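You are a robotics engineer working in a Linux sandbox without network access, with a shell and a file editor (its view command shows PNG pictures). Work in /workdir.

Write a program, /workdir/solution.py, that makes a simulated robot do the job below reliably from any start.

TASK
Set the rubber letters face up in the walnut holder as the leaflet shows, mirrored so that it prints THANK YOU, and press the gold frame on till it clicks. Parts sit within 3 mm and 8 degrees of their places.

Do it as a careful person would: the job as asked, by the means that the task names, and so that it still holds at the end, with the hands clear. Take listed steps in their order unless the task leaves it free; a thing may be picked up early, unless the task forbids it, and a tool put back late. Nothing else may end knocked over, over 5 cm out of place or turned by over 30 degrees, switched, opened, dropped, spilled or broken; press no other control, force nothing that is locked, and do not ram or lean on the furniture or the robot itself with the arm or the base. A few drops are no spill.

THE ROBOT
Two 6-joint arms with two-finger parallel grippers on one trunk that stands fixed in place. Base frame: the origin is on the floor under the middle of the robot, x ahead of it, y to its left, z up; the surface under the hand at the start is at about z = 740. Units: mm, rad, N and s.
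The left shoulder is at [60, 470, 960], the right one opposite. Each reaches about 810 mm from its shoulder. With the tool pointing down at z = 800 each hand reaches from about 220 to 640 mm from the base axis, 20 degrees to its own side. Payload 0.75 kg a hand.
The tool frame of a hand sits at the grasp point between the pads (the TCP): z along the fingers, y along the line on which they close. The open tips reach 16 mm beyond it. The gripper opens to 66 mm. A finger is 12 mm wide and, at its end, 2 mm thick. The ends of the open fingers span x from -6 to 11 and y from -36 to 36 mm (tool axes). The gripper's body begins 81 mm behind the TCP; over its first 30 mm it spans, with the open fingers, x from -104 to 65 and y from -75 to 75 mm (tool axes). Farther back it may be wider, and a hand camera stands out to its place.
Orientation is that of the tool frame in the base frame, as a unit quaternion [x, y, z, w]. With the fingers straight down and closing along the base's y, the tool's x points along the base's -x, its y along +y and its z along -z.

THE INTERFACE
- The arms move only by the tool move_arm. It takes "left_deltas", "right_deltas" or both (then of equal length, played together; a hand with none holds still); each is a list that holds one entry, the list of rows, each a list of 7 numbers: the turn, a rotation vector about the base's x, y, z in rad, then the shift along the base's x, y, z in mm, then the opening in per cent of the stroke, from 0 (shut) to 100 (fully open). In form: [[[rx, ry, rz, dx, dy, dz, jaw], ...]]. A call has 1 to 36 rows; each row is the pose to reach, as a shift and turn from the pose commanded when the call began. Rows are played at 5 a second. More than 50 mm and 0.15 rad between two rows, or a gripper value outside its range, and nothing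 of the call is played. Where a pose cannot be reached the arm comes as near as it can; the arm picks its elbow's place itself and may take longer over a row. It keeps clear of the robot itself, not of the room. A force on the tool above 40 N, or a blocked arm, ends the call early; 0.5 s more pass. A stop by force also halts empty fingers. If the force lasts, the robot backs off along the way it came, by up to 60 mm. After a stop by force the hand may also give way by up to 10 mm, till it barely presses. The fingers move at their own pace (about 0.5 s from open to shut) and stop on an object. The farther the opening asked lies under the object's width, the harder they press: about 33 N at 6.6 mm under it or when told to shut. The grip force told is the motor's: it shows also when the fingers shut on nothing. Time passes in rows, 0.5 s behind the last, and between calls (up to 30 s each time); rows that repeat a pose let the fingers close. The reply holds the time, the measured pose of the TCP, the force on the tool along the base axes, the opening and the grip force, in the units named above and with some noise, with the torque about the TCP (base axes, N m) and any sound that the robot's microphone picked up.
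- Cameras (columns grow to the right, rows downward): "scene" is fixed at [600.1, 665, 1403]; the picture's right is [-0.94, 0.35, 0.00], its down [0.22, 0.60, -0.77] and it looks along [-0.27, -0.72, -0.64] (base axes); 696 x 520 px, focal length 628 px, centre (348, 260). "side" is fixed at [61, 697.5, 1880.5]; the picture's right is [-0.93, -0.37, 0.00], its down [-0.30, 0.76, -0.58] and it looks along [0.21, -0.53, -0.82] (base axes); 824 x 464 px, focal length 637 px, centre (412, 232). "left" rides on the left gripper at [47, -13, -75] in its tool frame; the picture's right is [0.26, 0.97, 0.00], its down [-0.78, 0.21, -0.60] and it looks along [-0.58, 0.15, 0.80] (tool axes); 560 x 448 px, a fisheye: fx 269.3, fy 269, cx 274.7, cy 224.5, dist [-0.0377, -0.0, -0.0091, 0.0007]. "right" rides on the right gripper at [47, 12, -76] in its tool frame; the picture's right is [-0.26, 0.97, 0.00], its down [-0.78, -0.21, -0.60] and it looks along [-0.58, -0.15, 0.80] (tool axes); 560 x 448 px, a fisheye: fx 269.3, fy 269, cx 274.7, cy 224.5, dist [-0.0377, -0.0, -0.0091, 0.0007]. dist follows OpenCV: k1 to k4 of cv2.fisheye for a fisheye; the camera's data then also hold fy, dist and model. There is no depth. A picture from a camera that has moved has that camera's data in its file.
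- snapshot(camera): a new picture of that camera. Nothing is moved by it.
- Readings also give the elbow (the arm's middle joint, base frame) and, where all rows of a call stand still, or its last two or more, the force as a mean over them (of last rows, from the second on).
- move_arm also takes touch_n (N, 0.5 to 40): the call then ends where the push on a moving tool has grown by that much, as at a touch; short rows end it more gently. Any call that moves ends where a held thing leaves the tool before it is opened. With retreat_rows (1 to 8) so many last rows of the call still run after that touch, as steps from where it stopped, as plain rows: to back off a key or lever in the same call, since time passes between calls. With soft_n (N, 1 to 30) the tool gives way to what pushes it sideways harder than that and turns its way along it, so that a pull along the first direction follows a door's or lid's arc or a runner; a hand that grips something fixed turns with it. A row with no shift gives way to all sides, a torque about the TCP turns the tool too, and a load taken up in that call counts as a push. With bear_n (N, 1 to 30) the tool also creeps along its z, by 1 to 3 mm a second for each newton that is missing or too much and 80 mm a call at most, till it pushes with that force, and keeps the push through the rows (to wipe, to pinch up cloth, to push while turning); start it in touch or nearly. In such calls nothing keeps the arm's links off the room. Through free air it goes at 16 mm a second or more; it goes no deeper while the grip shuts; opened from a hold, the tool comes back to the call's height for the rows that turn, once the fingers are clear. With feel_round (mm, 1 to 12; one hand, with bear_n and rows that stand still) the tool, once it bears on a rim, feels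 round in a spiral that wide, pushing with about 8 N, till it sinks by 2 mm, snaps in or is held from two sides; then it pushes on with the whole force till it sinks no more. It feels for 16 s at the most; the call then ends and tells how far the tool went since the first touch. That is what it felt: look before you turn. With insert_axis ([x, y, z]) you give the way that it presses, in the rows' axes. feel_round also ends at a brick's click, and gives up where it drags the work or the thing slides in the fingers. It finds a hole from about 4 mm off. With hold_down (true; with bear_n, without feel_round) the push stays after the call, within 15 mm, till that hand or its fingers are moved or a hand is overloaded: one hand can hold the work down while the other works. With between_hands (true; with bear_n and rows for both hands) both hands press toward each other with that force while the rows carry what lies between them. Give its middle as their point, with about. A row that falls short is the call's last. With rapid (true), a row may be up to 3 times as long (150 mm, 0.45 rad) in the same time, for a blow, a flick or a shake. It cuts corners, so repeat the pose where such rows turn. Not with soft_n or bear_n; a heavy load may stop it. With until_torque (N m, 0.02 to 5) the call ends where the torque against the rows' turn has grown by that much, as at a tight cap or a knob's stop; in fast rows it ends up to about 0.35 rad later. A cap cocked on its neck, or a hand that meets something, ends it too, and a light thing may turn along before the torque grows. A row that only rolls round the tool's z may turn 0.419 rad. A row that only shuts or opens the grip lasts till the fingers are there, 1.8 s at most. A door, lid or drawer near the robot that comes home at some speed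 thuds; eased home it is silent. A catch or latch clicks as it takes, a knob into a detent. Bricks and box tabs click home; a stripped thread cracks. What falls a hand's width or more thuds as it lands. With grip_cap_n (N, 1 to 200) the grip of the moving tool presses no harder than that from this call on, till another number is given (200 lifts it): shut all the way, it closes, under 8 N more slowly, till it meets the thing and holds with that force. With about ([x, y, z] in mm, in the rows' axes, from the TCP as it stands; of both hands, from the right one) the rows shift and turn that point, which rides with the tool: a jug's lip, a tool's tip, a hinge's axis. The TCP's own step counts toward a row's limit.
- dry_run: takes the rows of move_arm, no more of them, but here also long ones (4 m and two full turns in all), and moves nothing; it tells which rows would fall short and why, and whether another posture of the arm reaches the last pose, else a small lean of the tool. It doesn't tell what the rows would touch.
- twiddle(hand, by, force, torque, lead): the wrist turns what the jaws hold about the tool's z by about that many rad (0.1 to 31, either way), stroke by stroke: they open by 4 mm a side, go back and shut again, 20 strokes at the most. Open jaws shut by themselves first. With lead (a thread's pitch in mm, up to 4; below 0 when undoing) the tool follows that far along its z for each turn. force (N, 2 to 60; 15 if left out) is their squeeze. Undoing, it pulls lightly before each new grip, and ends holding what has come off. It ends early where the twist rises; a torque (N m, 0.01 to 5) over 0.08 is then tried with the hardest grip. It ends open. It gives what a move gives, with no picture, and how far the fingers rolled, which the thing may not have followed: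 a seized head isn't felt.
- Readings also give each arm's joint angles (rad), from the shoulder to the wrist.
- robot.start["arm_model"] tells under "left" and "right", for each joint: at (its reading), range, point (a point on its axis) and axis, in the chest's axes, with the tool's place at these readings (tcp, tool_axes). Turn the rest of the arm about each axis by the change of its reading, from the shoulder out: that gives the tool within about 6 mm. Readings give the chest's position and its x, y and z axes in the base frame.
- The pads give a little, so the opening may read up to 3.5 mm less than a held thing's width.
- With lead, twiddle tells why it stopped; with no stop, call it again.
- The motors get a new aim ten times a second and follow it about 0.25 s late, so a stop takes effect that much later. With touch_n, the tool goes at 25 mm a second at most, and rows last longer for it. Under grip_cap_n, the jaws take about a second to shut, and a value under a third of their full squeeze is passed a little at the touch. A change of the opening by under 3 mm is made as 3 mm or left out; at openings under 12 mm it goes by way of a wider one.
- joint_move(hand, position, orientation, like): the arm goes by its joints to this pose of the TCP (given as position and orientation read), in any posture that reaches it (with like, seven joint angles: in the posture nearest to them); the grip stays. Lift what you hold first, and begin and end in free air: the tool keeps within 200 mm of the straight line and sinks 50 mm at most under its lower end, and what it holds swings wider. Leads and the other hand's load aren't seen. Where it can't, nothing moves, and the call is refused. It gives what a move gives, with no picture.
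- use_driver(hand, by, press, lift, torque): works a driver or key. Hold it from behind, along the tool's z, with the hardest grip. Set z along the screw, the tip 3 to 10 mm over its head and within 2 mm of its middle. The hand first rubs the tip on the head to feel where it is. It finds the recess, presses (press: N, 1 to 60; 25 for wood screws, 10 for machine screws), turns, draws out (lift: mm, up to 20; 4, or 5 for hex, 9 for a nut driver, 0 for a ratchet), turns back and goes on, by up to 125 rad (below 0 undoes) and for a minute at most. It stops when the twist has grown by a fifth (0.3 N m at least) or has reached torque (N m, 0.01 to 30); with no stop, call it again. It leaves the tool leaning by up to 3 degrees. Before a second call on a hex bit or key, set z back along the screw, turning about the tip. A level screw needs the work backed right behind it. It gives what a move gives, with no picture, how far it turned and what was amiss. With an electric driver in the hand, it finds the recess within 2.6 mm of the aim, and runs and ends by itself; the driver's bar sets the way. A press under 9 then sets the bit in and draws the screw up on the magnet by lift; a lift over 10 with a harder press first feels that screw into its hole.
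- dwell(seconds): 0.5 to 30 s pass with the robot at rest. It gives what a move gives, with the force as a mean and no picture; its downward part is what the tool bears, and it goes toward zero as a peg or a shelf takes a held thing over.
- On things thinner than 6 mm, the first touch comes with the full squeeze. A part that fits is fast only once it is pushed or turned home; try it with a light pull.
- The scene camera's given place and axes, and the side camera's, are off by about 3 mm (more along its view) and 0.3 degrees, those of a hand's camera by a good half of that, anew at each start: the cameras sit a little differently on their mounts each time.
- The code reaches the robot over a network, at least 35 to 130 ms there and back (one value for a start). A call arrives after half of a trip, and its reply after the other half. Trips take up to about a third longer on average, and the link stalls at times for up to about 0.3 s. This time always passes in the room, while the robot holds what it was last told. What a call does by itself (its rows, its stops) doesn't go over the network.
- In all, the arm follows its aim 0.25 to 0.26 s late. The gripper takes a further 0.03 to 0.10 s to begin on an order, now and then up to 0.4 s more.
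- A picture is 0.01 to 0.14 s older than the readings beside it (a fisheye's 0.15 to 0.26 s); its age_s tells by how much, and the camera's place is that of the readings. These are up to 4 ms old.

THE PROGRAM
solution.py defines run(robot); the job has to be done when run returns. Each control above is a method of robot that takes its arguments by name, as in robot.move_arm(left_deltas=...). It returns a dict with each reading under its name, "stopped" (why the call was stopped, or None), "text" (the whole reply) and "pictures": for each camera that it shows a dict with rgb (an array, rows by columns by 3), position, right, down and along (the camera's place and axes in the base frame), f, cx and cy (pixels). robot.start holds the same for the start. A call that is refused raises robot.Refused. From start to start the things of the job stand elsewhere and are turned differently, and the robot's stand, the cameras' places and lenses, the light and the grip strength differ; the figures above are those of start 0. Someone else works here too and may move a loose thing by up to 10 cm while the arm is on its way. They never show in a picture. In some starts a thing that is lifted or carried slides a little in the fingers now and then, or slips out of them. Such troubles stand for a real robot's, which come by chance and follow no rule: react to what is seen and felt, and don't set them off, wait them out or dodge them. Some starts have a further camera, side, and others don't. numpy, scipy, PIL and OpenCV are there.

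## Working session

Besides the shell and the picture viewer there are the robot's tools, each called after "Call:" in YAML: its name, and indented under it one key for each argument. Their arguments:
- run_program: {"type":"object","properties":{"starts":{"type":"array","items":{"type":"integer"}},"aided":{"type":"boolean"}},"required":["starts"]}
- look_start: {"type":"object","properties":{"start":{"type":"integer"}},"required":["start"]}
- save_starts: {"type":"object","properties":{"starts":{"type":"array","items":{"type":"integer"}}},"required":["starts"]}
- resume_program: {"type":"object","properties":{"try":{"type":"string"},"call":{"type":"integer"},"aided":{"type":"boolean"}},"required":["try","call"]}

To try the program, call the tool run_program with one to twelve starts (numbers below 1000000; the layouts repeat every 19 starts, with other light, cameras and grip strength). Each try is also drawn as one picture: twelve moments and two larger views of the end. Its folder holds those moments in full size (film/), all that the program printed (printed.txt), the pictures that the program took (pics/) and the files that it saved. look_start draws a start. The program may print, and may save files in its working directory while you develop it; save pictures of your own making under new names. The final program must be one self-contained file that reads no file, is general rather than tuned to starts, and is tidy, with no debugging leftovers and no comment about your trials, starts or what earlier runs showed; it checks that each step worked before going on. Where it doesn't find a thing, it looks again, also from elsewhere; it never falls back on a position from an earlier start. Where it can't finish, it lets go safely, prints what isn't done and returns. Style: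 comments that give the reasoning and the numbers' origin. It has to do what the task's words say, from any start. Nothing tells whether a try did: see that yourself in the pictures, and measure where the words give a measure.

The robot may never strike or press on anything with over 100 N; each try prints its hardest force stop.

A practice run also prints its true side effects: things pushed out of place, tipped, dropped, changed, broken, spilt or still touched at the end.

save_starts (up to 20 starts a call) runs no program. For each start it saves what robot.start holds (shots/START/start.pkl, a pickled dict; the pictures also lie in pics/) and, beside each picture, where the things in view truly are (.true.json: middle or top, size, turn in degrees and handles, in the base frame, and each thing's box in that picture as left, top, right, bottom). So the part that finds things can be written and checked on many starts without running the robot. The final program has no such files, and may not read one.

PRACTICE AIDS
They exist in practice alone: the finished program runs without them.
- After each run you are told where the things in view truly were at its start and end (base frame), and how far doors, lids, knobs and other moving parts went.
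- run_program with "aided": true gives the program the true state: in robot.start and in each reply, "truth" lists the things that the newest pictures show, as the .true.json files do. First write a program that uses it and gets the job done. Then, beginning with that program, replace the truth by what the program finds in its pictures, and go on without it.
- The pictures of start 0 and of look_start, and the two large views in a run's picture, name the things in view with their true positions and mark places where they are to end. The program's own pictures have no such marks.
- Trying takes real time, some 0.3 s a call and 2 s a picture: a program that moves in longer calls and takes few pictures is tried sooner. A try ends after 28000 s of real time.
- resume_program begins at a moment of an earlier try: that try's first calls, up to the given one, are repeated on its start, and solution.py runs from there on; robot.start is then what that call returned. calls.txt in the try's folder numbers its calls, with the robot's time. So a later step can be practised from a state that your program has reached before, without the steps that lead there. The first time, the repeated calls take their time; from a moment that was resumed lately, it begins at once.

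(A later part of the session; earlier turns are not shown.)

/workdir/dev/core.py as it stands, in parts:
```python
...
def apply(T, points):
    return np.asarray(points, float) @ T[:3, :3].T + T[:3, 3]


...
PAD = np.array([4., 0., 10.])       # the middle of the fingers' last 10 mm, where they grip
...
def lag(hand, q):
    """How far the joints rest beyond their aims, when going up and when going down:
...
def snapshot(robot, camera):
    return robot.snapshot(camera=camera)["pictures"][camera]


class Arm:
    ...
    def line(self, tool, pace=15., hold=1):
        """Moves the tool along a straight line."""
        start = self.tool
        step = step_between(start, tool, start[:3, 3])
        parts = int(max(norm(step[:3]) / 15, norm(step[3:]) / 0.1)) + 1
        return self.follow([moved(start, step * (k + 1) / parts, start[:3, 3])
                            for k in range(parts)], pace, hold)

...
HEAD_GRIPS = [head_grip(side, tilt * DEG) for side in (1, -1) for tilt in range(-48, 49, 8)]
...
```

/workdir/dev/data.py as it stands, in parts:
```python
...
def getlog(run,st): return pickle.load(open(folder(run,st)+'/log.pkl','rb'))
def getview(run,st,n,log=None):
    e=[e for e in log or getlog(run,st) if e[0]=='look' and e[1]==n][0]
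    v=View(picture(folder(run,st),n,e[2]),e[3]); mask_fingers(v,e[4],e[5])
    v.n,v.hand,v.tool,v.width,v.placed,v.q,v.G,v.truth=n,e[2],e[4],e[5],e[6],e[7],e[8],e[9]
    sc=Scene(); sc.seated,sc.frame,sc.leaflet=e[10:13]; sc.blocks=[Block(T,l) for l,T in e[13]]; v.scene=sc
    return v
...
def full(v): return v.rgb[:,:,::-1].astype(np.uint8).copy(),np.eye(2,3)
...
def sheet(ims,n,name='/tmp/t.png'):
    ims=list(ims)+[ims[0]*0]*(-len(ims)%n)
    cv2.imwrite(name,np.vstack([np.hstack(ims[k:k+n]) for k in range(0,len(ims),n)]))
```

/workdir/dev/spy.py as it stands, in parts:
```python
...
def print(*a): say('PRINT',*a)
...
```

```bash
cd /workdir; ls runs/008_start12; sed -n 40,50p runs/008_start12/calls.txt | cut -c1-250; cut -c1-200 runs/008_start2/out.txt | tail -50
```

```text
calls.txt
film
film.png
log.pkl
out.txt
pics
printed.txt
solution.py
40 91.8 s move_arm
41 97.0 s move_arm
42 97.1 s snapshot
43 99.0 s move_arm
44 100.0 s move_arm
45 100.8 s move_arm
46 102.0 s move_arm
47 103.0 s move_arm
48 104.4 s move_arm
49 105.7 s move_arm
50 107.9 s move_arm
21      look right placed 3.2
23      look right placed 2.5
25      lying [12, 16, 14] [-127.  239.   11.] 1.21 T [-134.  236.   20.] z[-0.46, 0.0, 0.89] yaw121
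25      lying [25, 14] [-139. -160.   11.] 1.02 None [-143. -163.    9.] z[-0.84, 0.54, 0.01] yaw-165
25 scene 23s views 8 seated [] frame [85.3  0.1 10.5] leaflet [153.1  30.2] doubt [] | K U N leaf Y H A T:[-134.  236.   20.] z[-0.46, 0.0, 0.89] yaw121 None:[-143. -163.    9.] z[-0.84, 0.54, 0.01] y
33      lying [30, 28, 33] [-133.8  235.9   20.4] 1.30 T [-134.  236.   18.] z[-0.47, 0.0, 0.88] yaw121
33 plan T [-134.  236.   18.] z[-0.47, 0.0, 0.88] yaw121 0s holds 60 -> right w18 tilts 23 16 cost 0.8 SEAT
36      look right placed 6.2
42 PRINT Looking again: a block is not held as it should be.
64      lying [49, 51, 55] [-139. -160.   11.] 1.22 None [-143. -162.    9.] z[-0.84, 0.54, -0.01] yaw-31
64 scene 10s views 8 seated [] frame [85.   0.1 10.8] leaflet [153.1  30.2] doubt [] | Y T K U leaf H N A None:[-143. -162.    9.] z[-0.84, 0.54, -0.01] yaw-31
64 plan T [-90. 112.  25.] z[-0.0, 0.01, 1.0] yaw67 0s holds 73 -> right w18 tilts 0 0 cost 0.0 SEAT
70   picked: seen [ 0.2 -0.  -0.4] [0.6 0.4 0.2] grip [ 0.3 -0.  -0.3] [-0.  -0.2  0. ] w 17.0
72   load [ 0.  -0.4 -0.2] [0.3 1.1 0.7]
74   load [ 0.  0. -0.] [-0.1  0.   0.5]
77   feed True calls 3 at [-0.4 -0.1  6. ] F [2.6 0.4 4.2]
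81 plan H [  47. -229.   24.] z[0.0, 0.0, 1.0] yaw-115 0s holds 50 -> right w18 tilts 0 0 cost 0.1 SEAT
86 PRINT Looking again: a block is not held as it should be.
109      lying [95, 99, 97] [-142. -172.   11.] 1.11 None [-142. -162.   10.] z[-0.84, 0.54, 0.01] yaw80
109 scene 11s views 8 seated [0] frame [85.7  0.1 10.4] leaflet [153.1  30.2] doubt [] | leaf N K H U Y A None:[-142. -162.   10.] z[-0.84, 0.54, 0.01] yaw80
109 plan H [-92. 118.  25.] z[-0.01, 0.01, 1.0] yaw-115 0s holds 72 -> right w18 tilts 1 0 cost 0.1 SEAT
115 PRINT Looking again: a block is not held as it should be.
138      lying [124, 128, 126] [-142. -166.   11.] 1.18 None [-142. -162.   10.] z[-0.85, 0.53, -0.0] yaw47
138 scene 10s views 8 seated [0] frame [85.8  0.1 10.2] leaflet [153.1  30.2] doubt [] | leaf N K U H Y A None:[-142. -162.   10.] z[-0.85, 0.53, -0.0] yaw47
138 plan H [-92. 119.  25.] z[-0.01, 0.01, 1.0] yaw-114 0s holds 72 -> right w18 tilts 1 0 cost 0.1 SEAT
147 PRINT Looking again: a block is not held as it should be.
169      lying [156, 160] [-142. -172.   11.] 1.14 None [-143. -162.    9.] z[-0.84, 0.55, 0.0] yaw95
169 scene 9s views 8 seated [0] frame [86.   0.2 10.2] leaflet [153.1  30.2] doubt [] | U leaf Y H N K A None:[-143. -162.    9.] z[-0.84, 0.55, 0.0] yaw95
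169 plan H [-91. 119.  25.] z[-0.0, 0.01, 1.0] yaw-115 0s holds 72 -> right w18 tilts 0 0 cost 0.4 SEAT
178 PRINT Looking again: a block is not held as it should be.
201      lying [185, 192] [-139. -163.   11.] 1.44 None [-142. -162.   10.] z[-0.84, 0.54, -0.02] yaw147
201 scene 9s views 8 seated [0] frame [85.8  0.2 10.4] leaflet [153.1  30.2] doubt [] | Y leaf N U A H K None:[-142. -162.   10.] z[-0.84, 0.54, -0.02] yaw147
201 plan H [-91. 118.  25.] z[-0.0, 0.01, 1.0] yaw-114 0s holds 72 -> right w18 tilts 0 0 cost 0.2 SEAT
205 PRINT Looking again: the fingers did not get round a block.
224      lying [220, 209, 213] [ 56. 143.  21.] 1.24 N [ 58. 140.  25.] z[-0.0, 0.02, 1.0] yaw-89
224      lying [215] [-142. -169.   11.] 1.20 None [-143. -162.    9.] z[-0.84, 0.55, 0.01] yaw178
224 scene 11s views 8 seated [0] frame [86.1 -0.1  9.8] leaflet [153.1  30.2] doubt [] | K U Y H A leaf N None:[-143. -162.    9.] z[-0.84, 0.55, 0.01] yaw178
224 plan H [-91. 118.  25.] z[-0.0, -0.0, 1.0] yaw-114 0s holds 73 -> right w18 tilts 0 0 cost 0.1 SEAT
232 PRINT Looking again: a block is not held as it should be.
254      lying [241, 250, 252] [  20. -358.   11.] 0.58 None [  11. -350.   12.] z[0.7, -0.65, -0.28] yaw47
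254      lying [245, 239, 241] [-139. -169.   11.] 1.10 None [-142. -162.   10.] z[-0.84, 0.54, 0.02] yaw-180
254 scene 16s views 8 seated [0] frame [85.7 -0.2 10.2] leaflet [153.1  30.2] doubt [[20.0, -358.0]] | N H K Y U leaf A None:[-142. -162.   10.] z[-0.84, 0.54, 0.02] yaw-180
254 plan H [-92. 119.  24.] z[-0.0, 0.0, 1.0] yaw-115 0s holds 71 -> right w18 tilts 8 8 cost 0.2 SEAT
261 PRINT Looking again: a block is not held as it should be.
284      lying [275, 272, 282] [-145. -169.   11.] 0.95 None [-143. -162.    9.] z[-0.85, 0.53, 0.01] yaw153
284 scene 11s views 8 seated [0] frame [86.  -0.  10.3] leaflet [153.1  30.2] doubt [] | H N K leaf Y U A None:[-143. -162.    9.] z[-0.85, 0.53, 0.01] yaw153
284 plan H [-92. 117.  24.] z[-0.0, 0.01, 1.0] yaw-115 0s holds 71 -> right w18 tilts 8 8 cost 0.1 SEAT
292 PRINT Looking again: a block is not held as it should be.
292 letters False
293 END cpu 142
```

```bash
cd /workdir; grep -v -e '  load' runs/008_start6/out.txt | cut -c1-180 | tail -75
```

```text
232      lying [220, 227, 229] [-172.  314.   11.] 0.40 None [-173.  301.   12.] z[-0.96, 0.02, -0.28] yaw-91
232      lying [216, 229, 227] [ -1. -43.  51.] 0.79 None [ -1. -35.  49.] z[-1.0, -0.01, -0.01] yaw47
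232      lying [222, 225, 229] [ 77. 314.  11.] 0.31 None [ 81. 319.   9.] z[0.98, -0.21, 0.0] yaw41
232 scene 24s views 8 seated [0, 3] frame [85.7 -0.2 10.2] leaflet [168.8 -57.6] doubt [[-1.0, -70.0], [-172.0, 314.0], [-1.0, -43.0], [77.0, 314.0]] | Y U K O leaf
239      lying [237, 235, 239] [ -1. -70.  51.] 0.82 None [ -0. -74.  49.] z[0.01, -1.0, 0.01] yaw-47
242      look left NOT PLACED 0.0
248      look left NOT PLACED 0.0
248      lying [242, 248, 245] [-172.  314.   11.] 0.35 None [-185.  316.   12.] z[-0.96, -0.02, -0.29] yaw-89
255      lying [251, 253, 255] [ -1. -43.  51.] 0.90 None [ -0. -29.  48.] z[-0.03, -1.0, 0.01] yaw-156
262      lying [258, 262, 260] [ -0.  -29.5  47.7] 0.95 None [ -0. -40.  49.] z[0.07, 1.0, -0.01] yaw-159
262 plan None [ -0. -40.  49.] z[0.07, 1.0, -0.01] yaw-159 0s holds 22 -> left w24 tilts 37 45 cost 4.2 [ -92. -100.   25.] z[0.16, 0.0, 0.99] yaw0
264 PRINT Looking again: a block is not where it was.
286      lying [281, 283, 269] [ -1. -94.  51.] 0.86 None [  0. -87.  49.] z[-0.67, -0.75, -0.0] yaw-2
286      lying [279, 269, 281] [  2. -19.  51.] 0.89 None [  1. -32.  49.] z[0.23, -0.97, -0.0] yaw180
286      lying [283] [  17. -265.   21.] 0.78 None [   2. -274.   23.] z[-0.0, -0.0, -1.0] yaw-148
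286 scene 15s views 8 seated [] frame [85.7  0.2 10.2] leaflet [168.8 -57.6] doubt [[-1.0, -94.0], [17.0, -265.0]] | U O Y leaf K None:[  1. -32.  49.] z[0.23, -0.97, -0.0] yaw180
293      lying [291, 293, 289] [  1.  -32.   49.2] 0.81 None [ -3. -22.  55.] z[-0.03, 0.02, 1.0] yaw90
300      lying [296, 298, 300] [ -1. -94.  51.] 0.84 None [ -1. -93.  53.] z[0.01, 0.01, 1.0] yaw-97
308      lying [308, 302] [  17. -265.   21.] 0.46 None [   3. -269.   25.] z[-0.27, 0.12, -0.95] yaw-108
308 PRINT Looking again: T is nowhere to be seen.
314      look right NOT PLACED 0.0
328      lying [323] [-178.  320.   11.] 1.06 None [-178.  318.   12.] z[1.0, -0.03, 0.0] yaw88
328 scene 6s views 7 seated [0, 2, 3] frame [85.7  0.3 10.2] leaflet [168.8 -57.6] doubt [] | K Y O leaf U None:[-178.  318.   12.] z[1.0, -0.03, 0.0] yaw88
332 PRINT Looking again: the left arm did not get where it was sent.
354 scene 5s views 8 seated [0, 1, 2, 3] frame [85.5  0.1 10.4] leaflet [168.8 -57.6] doubt [] | Y O U K leaf
354 plan K [-92. -40.  25.] z[-0.0, 0.0, 1.0] yaw59 0s holds 67 -> left w18 tilts 0 0 cost 0.0 SEAT
360   picked: seen [-0.2  0.4 -0.3] [-0.   0.3  0.3] grip [-0.   0.   0.6] [-0.  -0.1 -0. ] w 16.6
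371   feed True calls 6 at [-0.5  0.9  4.9] F [-3.4  3.2  0.8]
375 plan leaf [-95. 264.  25.] z[-0.01, -0.0, 1.0] yaw61 0s holds 54 -> left w18 tilts 0 0 cost 0.3 SEAT
381   picked: seen [-0.   0.9 -0.9] [-0.5  0.1 -0.9] grip [0.1 0.  0.9] [-0.   0.1 -0. ] w 16.6
391   feed True calls 5 at [-0.2  0.2  6.9] F [ 2.8 -2.9  3.6]
395 plan Y [-69.  46.  25.] z[-0.01, 0.0, 1.0] yaw-19 0s holds 56 -> left w18 tilts 0 0 cost 0.0 SEAT
400   picked: seen [ 0.  -0.9 -0.5] [ 0.5 -0.2  0.3] grip [-0.2  0.  -0.2] [-0.  0. -0.] w 16.6
409   feed True calls 5 at [-0.6  0.4  6.3] F [-6.1  6.3  3.4]
413 plan O [  -5. -268.   24.] z[0.0, -0.0, 1.0] yaw44 0s holds 33 -> right w18 tilts 32 32 cost 3.0 SEAT
420 PRINT Looking again: a block is not held as it should be.
426 Traceback (most recent call last):
  File "solution.py", line 1821, in set_letters
    self.advance(missing[0])
    ~~~~~~~~~~~~^^^^^^^^^^^^
  File "solution.py", line 1810, in advance
    self.pick(block, hop.arm, hop.grip)
    ~~~~~~~~~^^^^^^^^^^^^^^^^^^^^^^^^^^
  File "solution.py", line 1855, in new
    r=old(*a,**k)
  File "solution.py", line 1674, in pick
    raise Trouble("a block is not held as it should be")
<run_path>.Trouble: a block is not held as it should be

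During handling of the above exception, another exception occurred:

Traceback (most recent call last):
  File "solution.py", line 1883, in run
    try: go(SPY)
         ~~^^^^^
  File "solution.py", line 1890, in go
    say('letters',job.set_letters())
                  ~~~~~~~~~~~~~~~^^
  File "solution.py", line 1828, in set_letters
    self.survey(jitter=0.5)
    ~~~~~~~~~~~^^^^^^^^^^^^
  File "solution.py", line 1628, in survey
    views.append(self.look_from(arm, max(options, key=lambda o: o[1] @ way)[0]))
                 ~~~~~~~~~~~~~~^^^^^^^^^^^^^^^^^^^^^^^^^^^^^^^^^^^^^^^^^^^^^^^^
  File "solution.py", line 1613, in look_from
    self.go(arm, tool)
    ~~~~~~~^^^^^^^^^^^
  File "solution.py", line 1575, in go
    self.transit(arm, tool)
    ~~~~~~~~~~~~^^^^^^^^^^^
  File "solution.py", line 1603, in transit
    raise Trouble(f"the {arm.hand} arm did not get where it was sent")
<run_path>.Trouble: the right arm did not get where it was sent

426 END cpu 179
```

```bash
cd /workdir/dev; cat src/p6*.py src/p7*.py; cat data.py | head -70
```

```text
# ---------------------------------------------------------------- the letter blocks

# A block's frame lies under its foot, with z toward the rubber and y to the letter's top.
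FOOT = np.array([[-9., -12, 0], [9, 12, 16]])
HEAD = np.array([[-8.9, -8.95, 16], [8.9, 8.95, 26.5]])
BLOCK_TOP = 28.                     # the letter stands 1.5 mm proud of the head
MIDDLE = np.array([0., 0, 14])
CORNERS = np.array([[x, y, z] for part in (FOOT, HEAD + [[0, 0, 0], [0, 0, 1.5]])
                    for x in part[:, 0] for y in part[:, 1] for z in part[:, 2]])
HALF_TURN = pose(rz(np.pi))


def arc(a, b, start, end, y=0.):
    t = np.linspace(start, end, 1 + abs(end - start) // 15) * DEG
    return np.c_[a * np.cos(t), y + b * np.sin(t)].tolist()


def mirrored(half):
    return half + [[-x, y] for x, y in half[::-1]]


# The faces in the leaflet's order from right to left, traced from close pictures:
# polygons that run anticlockwise round the black.
GLYPHS = {
    "T": [mirrored([[1.5, -6.3], [1.5, 3.95], [5.45, 3.95], [5.45, 6.3]])],
    "H": [mirrored([[2.5, -0.8], [2.5, -6.3], [5.45, -6.3], [5.45, 6.3], [2.5, 6.3],
                    [2.5, 1.6]])],
    "A": [mirrored([[2.25, -3.1], [3.3, -6.3], [6.2, -6.3], [1.5, 6.3]]),
          [[0, 2.6], [1.3, -0.8], [-1.3, -0.8]]],
    "N": [[[-5.4, -6.3], [-2.3, -6.3], [2.75, 1.7], [2.75, -6.3], [5.4, -6.3], [5.4, 6.3],
           [2.3, 6.3], [-2.75, -1.7], [-2.75, 6.3], [-5.4, 6.3]]],
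    "K": [[[5.35, -6.3], [5.35, 6.3], [2.5, 6.3], [2.5, 1.3], [-2.7, 6.3], [-6, 6.3],
           [-0.8, 0.8], [-6.4, -6.3], [-3.1, -6.3], [1.1, -1], [2.5, -2.2], [2.5, -6.3]]],
    "leaf": [[[-3.1, 6.3], [-5.1, 2.8], [-4.9, 1.4], [-6.6, -0.2], [-4.8, -2.8], [-4.5, -4.1],
              [-0.8, -4.9], [-0.4, -7.7], [0.6, -7.7], [0.6, -4.2], [1.5, -3.5], [4.6, -2.7],
              [6.4, 1.7], [4.7, 2.3], [4.6, 3.8], [3, 5.5], [0.7, 4.5], [-0.5, 5.6]]],
    "Y": [mirrored([[1.5, -6.3], [1.5, -0.9], [5.8, 6.3], [2.7, 6.3], [0.1, 1.7]])],
    "O": [arc(6.5, 6.5, 0, 345), arc(3.45, 4.1, 345, 0)],
    "U": [arc(5.55, 5.2, 180, 360, -1.2) + [[5.55, 6.3], [2.75, 6.3]]
          + arc(2.75, 2.75, 360, 180, -1.2) + [[-2.75, 6.3], [-5.55, 6.3]]],
}
LETTERS = list(GLYPHS)
EITHER_WAY = ("N", "O")             # the same after a half turn


@functools.lru_cache(None)
def glyph_edges(letter):
    rows = []
    for polygon in GLYPHS[letter]:
        corners = np.c_[polygon, np.full(len(polygon), BLOCK_TOP)]
        for a, b in zip(corners, np.roll(corners, -1, 0)):
            if norm(b - a) > 1.2:
                out = np.cross(unit(b - a), UP)         # the tracing took in 0.12 mm of blur
                rows.append(edge(a - 0.12 * out, b - 0.12 * out, out, BRIGHT, 1.5, 0.7, 0.5))
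    return np.concatenate(rows)


def body_edges():
    """Samples on all edges of a block, with the normals of the two faces that meet there."""
    profile = np.array([[12, 0], [12, 16], [8.95, 16], [8.95, 26.5]])
    profile = np.r_[profile, profile[::-1] * [-1, 1]]
    ring = [np.c_[np.full(8, x), profile] for x in (-8.95, 8.95)]
    after = np.roll(ring[0], -1, 0)
    faces = np.cross(unit(after - ring[0]), [1, 0, 0])
    rows = []
    for k in range(8):
        parts = [(ring[0][k], ring[1][k], faces[k - 1])]
        parts += [(r[k], r[(k + 1) % 8], np.array([x, 0, 0])) for r, x in zip(ring, (-1, 1))]
        for a, b, face in parts:
            e = edge(a, b, face + faces[k], ANY, 2.5, trim=0.8)
            rows.append(np.c_[e, np.tile(np.r_[face, faces[k]], (len(e), 1))])
    return np.concatenate(rows)


BODY_EDGES = body_edges()


def block_boxes(T=None, grow=0.):
    return [box(FOOT[0] - grow, FOOT[1] + grow, T), box(HEAD[0] - grow, HEAD[1] + grow, T)]


def block_outline(T, eye, letter=None, blockers=()):
    """What the eye sees of a block with pose T. Creases count less than the silhouette;
    the raised letter shows its base on the eye's side and its top on the other."""
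    own = apply(inv(T), eye)
    to_eye = own - BODY_EDGES[:, POINT]
    facing = sum((to_eye * BODY_EDGES[:, k:k + 3]).sum(1) > 0 for k in (11, 14))
    outline = BODY_EDGES[facing > 0, :11]
    outline[:, WEIGHT] = np.where(facing[facing > 0] == 1, 1, 0.3)
    outline = outline[~hidden(outline[:, POINT], own, block_boxes(grow=-0.15))]
    if letter and unit(own - BLOCK_TOP * UP)[2] > 0.35:
        glyph = glyph_edges(letter).copy()
        glyph[glyph[:, SIDE] @ own > 0, 2] = HEAD[1, 2]
        outline = np.r_[outline, glyph]
    return outline[~hidden(apply(T, outline[:, POINT]), eye, blockers)]


def seat(slot):
    """A block's pose in its pocket: the letter's top points away from the robot."""
    return pose(rz(-np.pi / 2), pocket_place(slot) - POCKET_DEPTH * UP)


@functools.lru_cache(None)
def seated_face(slot):
    """The rim of a seated block's face; it has play, so it counts less than a pocket."""
    return rim(apply(seat(slot), HEAD[1, 2] * UP), HEAD[1, :2], ANY, 1, 4, 0.4)
# ---------------------------------------------------------------- finding blocks

REGION = np.array([[-208, -376], [205, 320]])   # the free table round the board


def ground_at(points, grounds):
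    """The height of the table, or of the highest of the boxes, under each point."""
    height = np.zeros(points.shape[:-1])
    for T, half in grounds:
        over = (np.abs((points[..., :2] - T[:2, 3]) @ T[:2, :2]) < half[:2]).all(-1)
        height = np.where(over, np.maximum(height, T[2, 3] + half[2]), height)
    return height


def sharpness(view, points):
    """Pixels per mm at the points."""
    return view.lens.f[0] / norm(points - view.eye)


def pale_spots(views, grounds, blockers):
    """Places 11 mm above the ground that have a block's colour from all sides, while
    their surroundings have not, with that contrast; the clearest first."""
    xs, ys = np.arange(-232, 230, 3.), np.arange(-400, 345, 3.)
    points = grid(xs, ys, [0.])
    points[:, 2] = ground_at(points, grounds) + 11
    total, weight = np.zeros((2, len(points)))
    for view in views:
        seen = view.sees(points) & ~hidden(points, view.eye, blockers)
        trust = seen * np.minimum(sharpness(view, points), 1.5) ** 2
        total += trust * np.log(0.15 + 0.85 * sample(blur(view.pale, 1.5), view.project(points)))
        weight += trust
    pale = np.float32(np.exp((total - 0.5) / (weight + 0.25))).reshape(len(xs), len(ys))
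    pale = blur(pale, 1.5)
    # Against the palest pair of opposite neighbours 22 mm off, a long edge shows none.
    pairs = [(np.roll(pale, way, (0, 1)) + np.roll(pale, np.negative(way), (0, 1))) / 2
             for way in ((7, 0), (7, 3), (5, 5), (3, 7), (0, 7), (-3, 7), (-5, 5), (-7, 3))]
    contrast = (pale - np.max(pairs, 0)).ravel()
    contrast[(points[:, :2] < REGION[0]).any(1) | (points[:, :2] > REGION[1]).any(1)] = 0
    spots = []
    while contrast.max() > 0.12 and len(spots) < 16:
        spots.append((points[contrast.argmax()], contrast.max()))
        contrast[norm(points[:, :2] - spots[-1][0][:2]) < 19] = 0
    return spots


def best_views(views, point, blockers, count):
    """The sharpest of the views that show the whole of a block at this point."""
    round_it = point + grid([-9, 9], [-9, 9], [-4, 12])
    views = [view for view in views if view.sees(round_it).all()
             and not hidden(round_it[1::2], view.eye, blockers).any()]
    return sorted(views, key=lambda view: -sharpness(view, point))[:count]


@functools.lru_cache(None)
def glyph_picture(letter):
    """The middle 17 mm of a face at 2 pixels per mm, x down and y across."""
    fine = np.full((136, 136), 255, np.uint8)
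    cv2.fillPoly(fine, [np.int32(np.round((np.array(polygon)[:, ::-1] + 8.5) * 128 - 8))
                        for polygon in GLYPHS[letter]], 0, shift=4)
    return blur(np.float32(cv2.resize(fine, (34, 34), interpolation=cv2.INTER_AREA)), 1.3)


def read_face(views, T, yaws, slack):
    """Which letter lies on top of a block near pose T, within `slack` mm and turned by
    one of the yaws: the correlation with the pictures, the letter and its pose."""
    steps = np.arange(-8.25 - slack, 8.3 + slack, 0.5)
    face = grid(steps, steps, [BLOCK_TOP - 0.5]).reshape(len(steps), len(steps), 3)
    top = apply(T, BLOCK_TOP * UP)
    trust = np.array([(sharpness(view, top) * unit(view.eye - top) @ T[:3, 2]) ** 2
                      for view in views])
    best = (0., None, T)
    for yaw in yaws:
        turned = T @ pose(rz(yaw))
        patches = [sample(view.rgb, view.project(apply(turned, face))).mean(-1) for view in views]
        for letter in LETTERS:
            match = sum(w * cv2.matchTemplate(patch, glyph_picture(letter), cv2.TM_CCOEFF_NORMED)
                        for w, patch in zip(trust / trust.sum(), patches))
            if match.max() > best[0]:
                shift = np.array(np.unravel_index(match.argmax(), match.shape)) / 2 - slack
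                best = (match.max(), letter, turned @ pose(p=[*shift, 0]))
    return best


def fit_block(views, T, letter, blockers, cov, reaches=(4, 3, 2, 2)):
    return refine(views, lambda T, eye: block_outline(T, eye, letter, blockers),
                  T, T, apply(T, MIDDLE), cov, reaches)


def levels(point, grounds):
    """The heights on which a block near this point may rest."""
    return np.unique(ground_at(point + grid([-8, 8], [-8, 8], [0]), grounds))


class Block:
    """A loose block: its pose, and its letter or None while that has not been read."""

    def __init__(self, T, letter):
        self.T, self.letter = T, letter
        self.inspected = False      # from close by, from three sides

    @property
    def middle(self):
        return apply(self.T, MIDDLE)


def find_upright(views, point, grounds, blockers):
    """The block that stands face up near the point, if one does. The right letter
    correlates by about 0.9, anything else by 0.7 at the most."""
    match, letter, T = max((read_face(views, pose(p=[*point[:2], z]), np.arange(36) * 10 * DEG, 7)
                            for z in levels(point, grounds)), key=lambda found: found[0])
    if match < 0.8:
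        return None
    # Only the foot tells how an O is turned, and the bar's height which way an H is.
    turns = {"O": range(0, 180, 15), "H": (0, 180)}.get(letter, (0,))
    fit = max((fit_block(views, T @ pose(rz(turn * DEG)), letter, blockers,
                         spread([2, 2, 1], [1, 1, 6])) for turn in turns), key=lambda f: f.share)
    return Block(fit.T, letter) if fit.share > 0.5 else None


# How a block can rest on the level: on its foot, its letter, a flat side, a stepped
# side, and that side's two edges (16 degrees on). Against something else, it leans anyhow.
RESTING = (np.eye(3), rx(np.pi), ry(np.pi / 2), rx(np.pi / 2), rx(106.2 * DEG))
LEANING = [turn(a * DEG) for turn in (rx, ry) for a in (25, 60, 125, 155)] + [
    rx(a * DEG) @ rz(b * DEG) for a in (30, 70, 110, 150) for b in (45, 135)]


def set_down(R, places, grounds):
    """The origins of a block, turned by R, that rests with its middle over each place."""
    points = (BODY_EDGES[::2, POINT] - MIDDLE) @ R.T
    height = (ground_at(places[:, None] + points, grounds) - points[:, 2]).max(1)
    return np.c_[places[:, :2], height] - R @ MIDDLE


def silhouette_score(views, T, places, blockers, blur_mm):
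    """How well a block's silhouette meets the border of the pale, for each origin."""
    total = weight = 0
    for view in views:
        outline = block_outline(T, view.eye, None, blockers)
        outline = outline[outline[:, WEIGHT] == 1]
        outline[:, KIND] = PALE
        sigma = float(np.ceil(blur_mm * sharpness(view, T[:3, 3])))
        if len(outline):
            total += agreement(view, outline, T[:3, :3], places, sigma)
            weight += len(outline) * min(sharpness(view, T[:3, 3]), 1)
    return total / (weight + 10) + np.zeros(len(places))


def face_darkness(views, T):
    """How much darker the darkest third of the letter's face is than its brightest,
    in the view that faces it best; None if none does."""
    top = apply(T, BLOCK_TOP * UP)
    view = max(views, key=lambda view: unit(view.eye - top) @ T[:3, 2])
    if unit(view.eye - top) @ T[:3, 2] < 0.3:
        return None
    face = apply(T, grid(np.arange(-6.5, 7), np.arange(-6.5, 7), [BLOCK_TOP - 0.5]))
    return np.ptp(np.percentile(sample(view.log, view.project(face)).mean(-1), (15, 85)))


def judge(views, T, blockers):
    """How well a block with this pose explains the views: 1 or more if it is right.
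    Each view may be a millimetre off, so the outline settles in each by itself."""
    score = 0
    for view in views:
        fit = fit_block([view], T, None, blockers, spread(0.8, 0.7), (4, 2, 2))
        score += fit.share + silhouette_score([view], fit.T, fit.T[None, :3, 3], blockers, 0.5)[0]
    darkness = face_darkness(views, T)      # a letter makes about 1.2, a bare face 0.1
    return score / len(views) + (0 if darkness is None else 0.3 * ramp(darkness, 0.3, 0.8) - 0.15)


def find_lying(views, point, grounds, blockers):
    """The block that lies anyhow near the point, and how well it fits."""
    places = point + grid(np.arange(-14, 15, 3.5), np.arange(-14, 15, 3.5), [0])
    found = []
    for tilts, count, cov, bonus in ((RESTING, 12, spread([2, 2, 0.7], [1.5, 1.5, 8]), 0.08),
                                     (LEANING, 8, spread(2, 12), 0.)):
        guesses = []
        for R in (rz(yaw * DEG) @ tilt for tilt in tilts for yaw in range(0, 360, 15)):
            origins = set_down(R, places, grounds)
            score = silhouette_score(views, pose(R, np.median(origins, 0)), origins, blockers, 1.4)
            guesses.append((score.max(), pose(R, origins[score.argmax()])))
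        for _, T in sorted(guesses, key=lambda guess: -guess[0])[:count]:
            T = fit_block(views, T, None, blockers, cov, (6, 4, 3, 2, 2)).T
            found.append((judge(views, T, blockers) + bonus, T))
    score, T = max(found, key=lambda pair: pair[0])
    facing = [view for view in views if unit(view.eye - T[:3, 3]) @ T[:3, 2] > 0.55]
    if facing:
        match, letter, read = read_face(facing, T, (0, np.pi), 2)
        if match > 0.8:
            T = fit_block(views, T @ pose(inv(T)[:3, :3] @ read[:3, :3]), letter, blockers,
                          spread(1.5, 3)).T
            return Block(T, letter if T[2, 2] > 0.5 else None), score
    return Block(T, None), score
from core import *
import pickle,glob,json
np.set_printoptions(precision=2, suppress=True, linewidth=170)
def picture(d,n,cam):
    f=f'{d}/pics/{n:03d}_{cam}'; p=json.load(open(f+'.json')); p['rgb']=cv2.imread(f+'.png')[:,:,::-1]; return p
def folder(run,st): return glob.glob(f'/workdir/runs/{run}_start{st}*')[0] if not glob.glob(f'/workdir/runs/{run}_start{st}') else f'/workdir/runs/{run}_start{st}'
def getlog(run,st): return pickle.load(open(folder(run,st)+'/log.pkl','rb'))
def getview(run,st,n,log=None):
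    e=[e for e in log or getlog(run,st) if e[0]=='look' and e[1]==n][0]
    v=View(picture(folder(run,st),n,e[2]),e[3]); mask_fingers(v,e[4],e[5])
    v.n,v.hand,v.tool,v.width,v.placed,v.q,v.G,v.truth=n,e[2],e[4],e[5],e[6],e[7],e[8],e[9]
    sc=Scene(); sc.seated,sc.frame,sc.leaflet=e[10:13]; sc.blocks=[Block(T,l) for l,T in e[13]]; v.scene=sc
    return v
def load(run,st):
    log=pickle.load(open(f'/workdir/runs/{run}_start{st}/log.pkl','rb'))
    base=log[0][2]; L=[]
    for e in log:
        if e[0]=='look':
            v=View(e[3],e[4]); mask_fingers(v,e[5],e[6]); v.hand=e[1]; v.tag=e[2]; v.tool=e[5]; v.share=e[7]; v.truth=e[8]; v.st=st; v.base=base; L.append(v)
    return log,L
def crop(v,c,mm=26,size=200):
    u=v.project(np.array([c],float))[0]; k=size/2/(mm*v.lens.f[0]/norm(c-v.eye))
    M=np.array([[k,0,size/2-k*u[0]],[0,k,size/2-k*u[1]]])
    return cv2.warpAffine(v.rgb[:,:,::-1].astype(np.uint8),M,(size,size),flags=cv2.INTER_CUBIC),M
def full(v): return v.rgb[:,:,::-1].astype(np.uint8).copy(),np.eye(2,3)
def dots(imM,v,P,col=(0,0,255)):
    im,M=imM
    for u in v.project(P): cv2.circle(im,tuple(np.int32(M@[*u,1])),1,col,-1)
    return imM
def sheet(ims,n,name='/tmp/t.png'):
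    ims=list(ims)+[ims[0]*0]*(-len(ims)%n)
    cv2.imwrite(name,np.vstack([np.hstack(ims[k:k+n]) for k in range(0,len(ims),n)]))
```

```bash
cd /workdir; cp solution.py /tmp/sol_keep.py; cat > solution.py <<'E'
def run(robot):
    s=robot.start
    print(s['text'][:900])
    for k in range(3):
        r=robot.dwell(seconds=0.5); print(r['right_width'], r['right_grasp_force'])
    robot.snapshot(camera='right')
E
```

```text
(no output)
```

Call:
resume_program:
  try: "runs/008_start12"
  call: 47

```text
start 12: the program ran to its end; ended at 106 s after 4 calls; force stops 0; side effects: ls t is still touched; picture: runs/009_start12/film.png
truly, at the start (base frame, mm): letter t block middle [535.0, 139.0, 764.0], turned 72.0 degrees; letter h block middle [404.0, -310.0, 764.0], turned 95.0 degrees; letter a block middle [400.0, -259.0, 764.0], turned 83.0 degrees; letter n block middle [330.0, -55.0, 764.0], turned -55.0 degrees; letter k block middle [306.0, -223.0, 764.0], turned -130.0 degrees; maple leaf block middle [308.0, 105.0, 764.0], turned 176.0 degrees; letter y block middle [424.0, 74.0, 764.0], turned -147.0 degrees; letter o block middle [453.0, -252.0, 764.0], turned -58.0 degrees; letter u block middle [308.0, 187.0, 764.0], turned 61.0 degrees; gold retaining frame middle [505.0, -65.0, 757.0], turned -90.0 degrees; walnut stamp holder middle [420.0, -65.0, 765.0], turned -90.0 degrees; letter stamp board middle [420.0, -65.0, 749.0], turned -90.0 degrees; leaflet middle [660.0, -137.0, 873.0], turned -88.0 degrees; leaf-stamped t-shirt middle [448.0, -506.0, 770.0], its own corners (two of the hem, then the upper outer ends) [[467.0, -458.0, 742.0], [462.0, -523.0, 741.0], [465.0, -590.0, 741.0], [409.0, -444.0, 741.0]],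 the middle of its top edge [437.0, -559.0, 767.0], 21% lying open
truly, at the end (base frame, mm): letter t block middle [329.0, 15.0, 764.0], turned -30.0 degrees; letter h block middle [404.0, -310.0, 764.0], turned 95.0 degrees; letter a block middle [400.0, -259.0, 764.0], turned 83.0 degrees; letter n block middle [330.0, -55.0, 764.0], turned -55.0 degrees; letter k block middle [306.0, -223.0, 764.0], turned -130.0 degrees; maple leaf block middle [308.0, 105.0, 764.0], turned 176.0 degrees; letter y block middle [424.0, 74.0, 764.0], turned -147.0 degrees; letter o block middle [453.0, -252.0, 764.0], turned -58.0 degrees; letter u block middle [308.0, 187.0, 764.0], turned 61.0 degrees; gold retaining frame middle [505.0, -65.0, 757.0], turned -90.0 degrees; walnut stamp holder middle [420.0, -65.0, 765.0], turned -90.0 degrees; letter stamp board middle [420.0, -65.0, 749.0], turned -90.0 degrees; leaflet middle [660.0, -137.0, 873.0], turned -88.0 degrees; swatch book board middle [665.0, -115.0, 533.0], turned -90.0 degrees
time: 103.0
left_position: [289.6, 380.7, 1001.2]
left_orientation: [0.259, 0.965, -0.036, -0.008]
left_force: [4.9, -2.6, 0.0]
left_mean force: [4.64, -2.13, -0.06]
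left_wrist_torque: [0.0, -0.12, 0.03]
left_width: 37.8
left_grasp_force: 0.0
left_joint angles: [0.314, -0.344, 0.0, 2.124, 0.073, 1.375, -0.227]
left_elbow: [17.2, 484.1, 1261.9]
right_position: [334.1, 9.1, 777.7]
right_orientation: [0.254, 0.964, -0.031, 0.066]
right_force: [-0.9, -2.6, 4.0]
right_mean force: [-1.6, -2.61, 3.5]
right_wrist_torque: [-0.07, 0.08, -0.02]
right_width: 22.9
right_grasp_force: 29.7
right_joint angles: [1.101, 0.953, 0.0, 0.993, -0.15, 1.234, 1.669]
right_elbow: [185.9, -220.9, 1084.8]
right joints allow a turn about the tool's z of: [1.396, -4.712]
chest position: [-0.0, 0.1, 959.9]
chest axes: [[1.0, 0.0, 0.0], [0.0, 1.0, 0.0], [0.0, 0.0, 1.0]]
22.9 30.2
22.9 30.4
22.9 30.1
```

```bash
cd /workdir/dev; ls ../runs/009_start12/pics; python3 -c "
from data import *
log=getlog('008',12)
for e in log:
    if e[0]=='play' and 38<e[1]<48: print(e[1],e[2],apply(e[7],PAD),e[7][:3,2],e[8])
print(PAD); print(HEAD_GRIPS[6].tool, HEAD_GRIPS[7].tool)
v=getview('008',12,42,log)
im=full(v)[0]
im2=cv2.imread(sorted(glob.glob('../runs/009_start12/pics/*right.png'))[-1])
sheet([im,im2],2)
"; cat src/p3*.py | head -70
```

```text
065_right.json
065_right.png
40 left [-128.27  452.17  252.2 ] [-0. -0. -1.] [8.4, -3.7, 1.8]
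41 right [-92.54  81.32  62.62] [ 0.12 -0.07 -0.99] [-6.5, -13.7, 1.2]
43 right [-91.16  79.53  32.9 ] [ 0.12 -0.07 -0.99] [0.8, 3.3, 3.6]
44 right [-92.22  79.04  29.75] [ 0.12 -0.07 -0.99] [1.4, 4.2, 3.1]
45 right [-91.59  80.49  29.77] [ 0.12 -0.06 -0.99] [-2.1, -3.3, 2.0]
[ 4.  0. 10.]
[[-1.   0.   0.   4. ]
 [ 0.   1.   0.   0. ]
 [ 0.   0.  -1.  33.7]
 [ 0.   0.   0.   1. ]] [[-0.99  0.   -0.14  5.63]
 [ 0.    1.    0.    0.  ]
 [ 0.14  0.   -0.99 33.69]
 [ 0.    0.    0.    1.  ]]


# ---------------------------------------------------------------- the hand's shape

STROKE = 66.
# Corners of a finger in the tool frame, with y counted outward from half the opening,
# as triangulated in the hand cameras' pictures: its blade, and its root.
BLADE = np.array([[-0.1, -1, 13.6], [9.7, -0.9, 13.7], [8.6, 1.5, 15.7], [0, 1.5, 15.7],
                  [-22.3, 5.1, -49], [20, 6, -39], [18, 19.3, -29.2], [-20, 20, -35]])
ROOT = np.array([[20, 6, -39], [18, 19.3, -29.2], [-22.3, 5.1, -49], [28, 6, -47],
                 [28, 26, -47], [24, 27, -72], [21, 5, -72], [-28, 5, -72]])
PAD = np.array([4., 0., 10.])       # the middle of the fingers' last 10 mm, where they grip
# Rail, housing, camera and wrist: they fill the span that the robot's data give.
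BODY = (([-30, -75, -111], [30, 75, -72]), ([-112, -26, -140], [-30, 26, -81]),
        ([30, -28, -111], [65, 28, -68]), ([-38, -38, -235], [38, 38, -111]))


def finger(corners, width, side):
    return (corners + [0, width / 2, 0]) * [1, side, 1]


def lines(corners, pairs, count):
    return np.concatenate([np.linspace(corners[i], corners[j], count) for i, j in pairs])


def finger_outline(width):
    """The three edges of each finger that always stand against the room."""
    rows = []
    for side in (-1, 1):
        p = finger(BLADE, width, side)
        rows += [edge(p[0], p[4], [-1, -side, 0], BRIGHT, 1.5),
                 edge(p[0], p[1], [0, -side, 1], BRIGHT, 0.7),
                 edge(p[2], p[6], [1, side, 0], BRIGHT, 1.5)]
    return np.concatenate(rows)


def mask_hull(view, points, margin):
    """Takes what the points cover, and a margin in pixels, out of the view's mask."""
    hull = cv2.convexHull(np.round(view.project(points) * 8).astype(np.int32))
    cv2.fillConvexPoly(view.mask, hull, 0, shift=3)
    cv2.polylines(view.mask, [hull], True, 0, 2 * margin, shift=3)


def mask_fingers(view, tool, width):
    pairs = [(i, j) for i in range(8) for j in range(i)]
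    for side in (-1, 1):
        for part in (BLADE, ROOT):
            mask_hull(view, apply(tool, lines(finger(part, width, side), pairs, 5)), 4)
    view.mask[-45:] = 0             # the gripper's body


@functools.lru_cache(None)
def hand_spheres(width):
    """The hand as balls (x, y, z, radius) that include the room it should be given:
    little at the fingertips, which are guided by sight, 7 mm round the body."""
    balls = []
    for side in (-1, 1):
        blade = lines(finger(BLADE, width, side), ((0, 4), (1, 5), (2, 6), (3, 7)), 9)
        balls.append(np.c_[blade, 1 + (16 - blade[:, 2]) / 16])
        balls.append(np.c_[finger(ROOT, width, side), np.full(len(ROOT), 7)])
    for low, high in BODY:
        axes = [np.linspace(a + 9, b - 9, int(np.ceil((b - a - 18) / 24)) + 1)
                for a, b in zip(low, high)]
        middles = grid(*axes)
        balls.append(np.c_[middles, np.full(len(middles), 19)])
    return np.concatenate(balls)


def clearance(tool, width, solids, load=np.zeros((0, 4))):
    """The least gap between the solids and the hand with its load, beyond their room."""Traceback (most recent call last):
  File "<string>", line 7, in <module>
    v=getview('008',12,42,log)
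  File "/workdir/dev/data.py", line 10, in getview
    v=View(picture(folder(run,st),n,e[2]),e[3]); mask_fingers(v,e[4],e[5])
           ~~~~~~~^^^^^^^^^^^^^^^^^^^^^^^
  File "/workdir/dev/data.py", line 5, in picture
    f=f'{d}/pics/{n:03d}_{cam}'; p=json.load(open(f+'.json')); p['rgb']=cv2.imread(f+'.png')[:,:,::-1]; return p
                                             ~~~~^^^^^^^^^^^
FileNotFoundError: [Errno 2] No such file or directory: '/workdir/runs/008_start12/pics/042_right.json'
```

View /tmp/t.png

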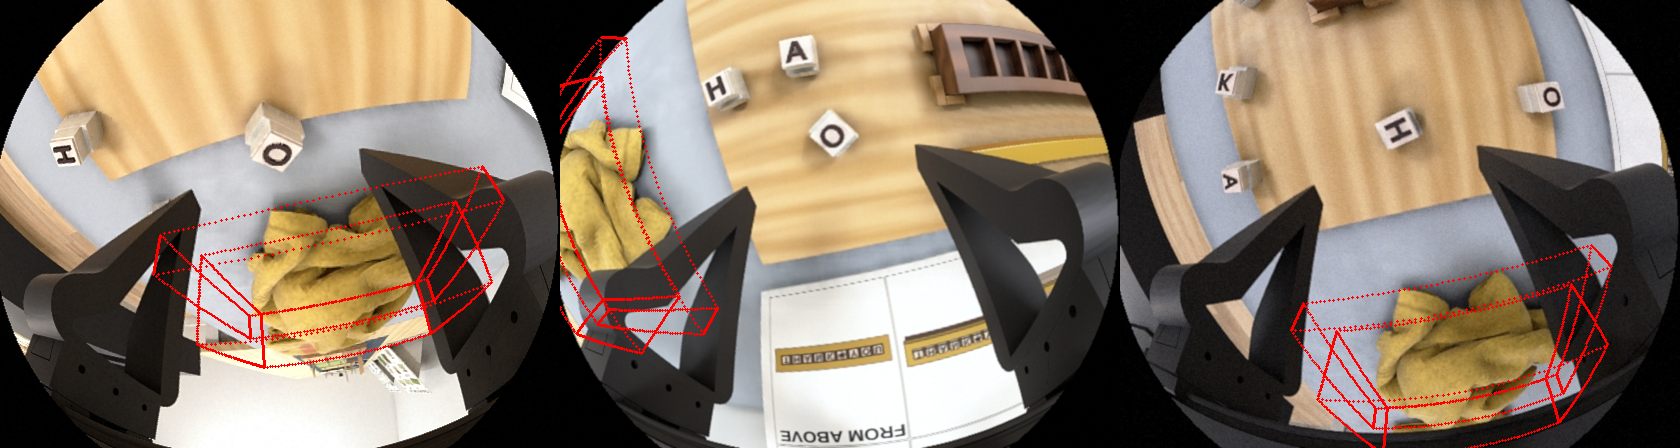

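```bash
cd /workdir/dev; ls ../runs/008_start12/pics | grep png | head -30 | tr '\n' ' '; python3 -c "
from data import *
np.set_printoptions(precision=1)
log=getlog('008',12)
print([e[1] for e in log if e[0]=='look'][:30])
for e in log:
    if e[0]=='play' and (38<e[1]<48 or 106<e[1]<113 or 228<e[1]<235):
        lo,hi=lag(e[2],e[6])
        print(e[1],e[2],apply(e[7],PAD),'rows',len(e[4]),'move',1000*(e[4][-1]-e[3]),'q-goal',1000*(e[6]-e[4][-1]),'q-aim',1000*(e[6]-e[5]))
print(lo*1000,hi*1000)
"
```

```text
000_left.png 000_right.png 000_scene.png 000_side.png 001_scene.png 002_left.png 003_right.png 004_left.png 005_right.png 011_left.png 014_left.png 016_left.png 019_left.png 023_right.png 025_right.png 028_right.png 031_right.png 035_left.png 044_left.png 049_left.png 054_right.png 068_right.png 071_right.png 073_right.png 076_right.png 080_left.png 082_left.png 084_left.png 087_left.png 091_right.png [4, 5, 10, 12, 14, 16, 19, 21, 23, 25, 28, 35, 39, 42, 54, 56, 58, 60, 63, 65, 67, 69, 72, 76, 78, 80, 83, 86, 88, 90]
40 left [-128.3  452.2  252.2] rows 21 move [  693.3 -1155.3   948.1     2.6   201.4   665.2] q-goal [-1.5 -3.5 -4.5 -0.7  9.  -1.7] q-aim [-3.8 21.1 -4.5 -2.3  5.8 -4.9]
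41 right [-92.5  81.3  62.6] rows 22 move [  725.1  1211.8 -1131.1  -144.1   -61.1  1803.5] q-goal [-0.5 -2.2  3.7  3.  -4.8 -0.9] q-aim [-2.8  3.5 16.8  5.6 -1.1 -4.1]
43 right [-91.2  79.5  32.9] rows 5 move [ -3.5  37.5  24.2  -3.  -62.6 -15.4] q-goal [-0.5  2.1  0.6 -3.5 -0.5  2.7] q-aim [ 1.4  7.8  0.2 -1.3  3.3  5.9]
44 right [-92.2  79.   29.7] rows 1 move [ 0.   0.   0.   4.7 -2.4 -1.4] q-goal [-0.6  0.4 10.   0.  -9.   0.6] q-aim [ 0.8  8.3 10.1 -1.4 -5.3  3.8]
45 right [-91.6  80.5  29.8] rows 1 move [ 0.   0.   0.   0.8 -6.5  0.6] q-goal [ 0.3  0.1 -0.2 -1.7 -0.7 -1.1] q-aim [ 1.2  8.4  9.9 -3.1  3.1 -4.3]
107 left [-127.   452.6  250.3] rows 22 move [  709.5 -1176.4  1007.8     6.8   186.4  2250.1] q-goal [-1.4 -2.3  0.9  3.  -3.   1. ] q-aim [-3.7 22.3  1.   1.4 -6.3 -2.2]
108 right [-90.6  59.9  61.2] rows 20 move [ 602.9 1133.8 -981.9  147.  -137.5 1578.1] q-goal [ -0.6   7.1 -11.   -1.3   7.3  -0. ] q-aim [-2.9 12.4  1.9 -3.8 11.  -3.2]
110 right [-92.9  58.6  32.8] rows 5 move [ -0.1  39.6  18.4   3.  -54.5 -13.9] q-goal [ 1.  -3.5 10.4  1.8 -8.6 -0.3] q-aim [-2.1  1.9  9.8 -0.3 -4.9  2.9]
111 right [-92.4  59.1  31.5] rows 1 move [ 0.   0.   0.  -3.6 -5.2  0.9] q-goal [ 0.4  2.5 -0.5  1.9  0.  -0.4] q-aim [-1.7  4.4  9.3  3.4  3.8 -3.6]
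229 left [-127.3  451.6  251.3] rows 17 move [  580.4 -1081.9  1049.4  -222.9   -72.7  2173.1] q-goal [-4.2 -0.2 -4.2  1.5  3.9 -5.3] q-aim [-6.5 24.2 -4.1  3.8  7.7 -8.5]
230 right [-90.9  80.8  61.8] rows 22 move [  615.4  1215.  -1136.    145.7   -67.3  1594.2] q-goal [-0.2 -0.9  4.9 -1.  -4.8 -1.3] q-aim [-2.5  4.8 18.1 -3.5 -1.1 -4.5]
232 right [-91.2  81.4  33.4] rows 5 move [  0.4  45.    7.1   0.3 -46.6  -1.1] q-goal [ -0.1  -3.3   9.7   2.8 -11.5  -5.5] q-aim [-2.3  2.5  9.3 -0.3 -7.8 -2.4]
[-2.3  5.7 -0.4 -2.5 -3.3 -3.2] [ 2.3 54.3 13.   1.5  3.7  3.2]
```

```bash
cd /workdir/dev; cat > f1.py <<'E'
from data import *
import matplotlib; matplotlib.use('Agg')
import matplotlib.pyplot as plt
E
python3 -c "import matplotlib" 2>&1 | tail -1; cat > f1.py <<'E'
from data import *
import sys
rows=[]
for run,st in (('008',12),('008',6),('008',2),('008',4)):
    log=getlog(run,st)
    for e in log:
        if e[0]!='play': continue
        q0,goals,aim,q=e[3],e[4],e[5],e[6]
        lo,hi=lag(e[2],q); mid=(lo+hi)/2
        path=np.r_[[q0],goals]
        mono=np.array([abs(np.abs(np.diff(path[:,j])).sum()-abs(path[-1,j]-path[0,j]))<1e-3 for j in range(6)])
        rows.append((goals[-1]-q0,q-goals[-1],mono,len(goals),e[7][2,3],e[8]))
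W=400;H=260
ims=[]
for j in (0,1,2,3,4,5):
    im=np.full((H,W,3),255,np.uint8)
    cv2.line(im,(0,H//2),(W,H//2),(0,0,0));cv2.line(im,(W//2,0),(W//2,H),(0,0,0))
    for y in (-10,10): cv2.line(im,(0,H//2+y*6),(W,H//2+y*6),(200,200,200))
    for x in (-100,-10,10,100):
        u=int(W/2+np.sign(x)*np.log1p(abs(x)/5)*35); cv2.line(im,(u,0),(u,H),(200,200,200))
    for d,m,mono,n,z,F in rows:
        if mono[j]:
            x=1000*d[j]; u=int(W/2+np.sign(x)*np.log1p(abs(x)/5)*35)
            cv2.circle(im,(u,int(H/2-6000*m[j])),1,(0,0,255) if n>3 else (255,0,0),-1)
    cv2.putText(im,str(j),(5,20),0,0.7,(0,0,0)); ims.append(im)
sheet(ims,3)
E
python3 f1.py
```

```text
ModuleNotFoundError: No module named 'matplotlib'
```

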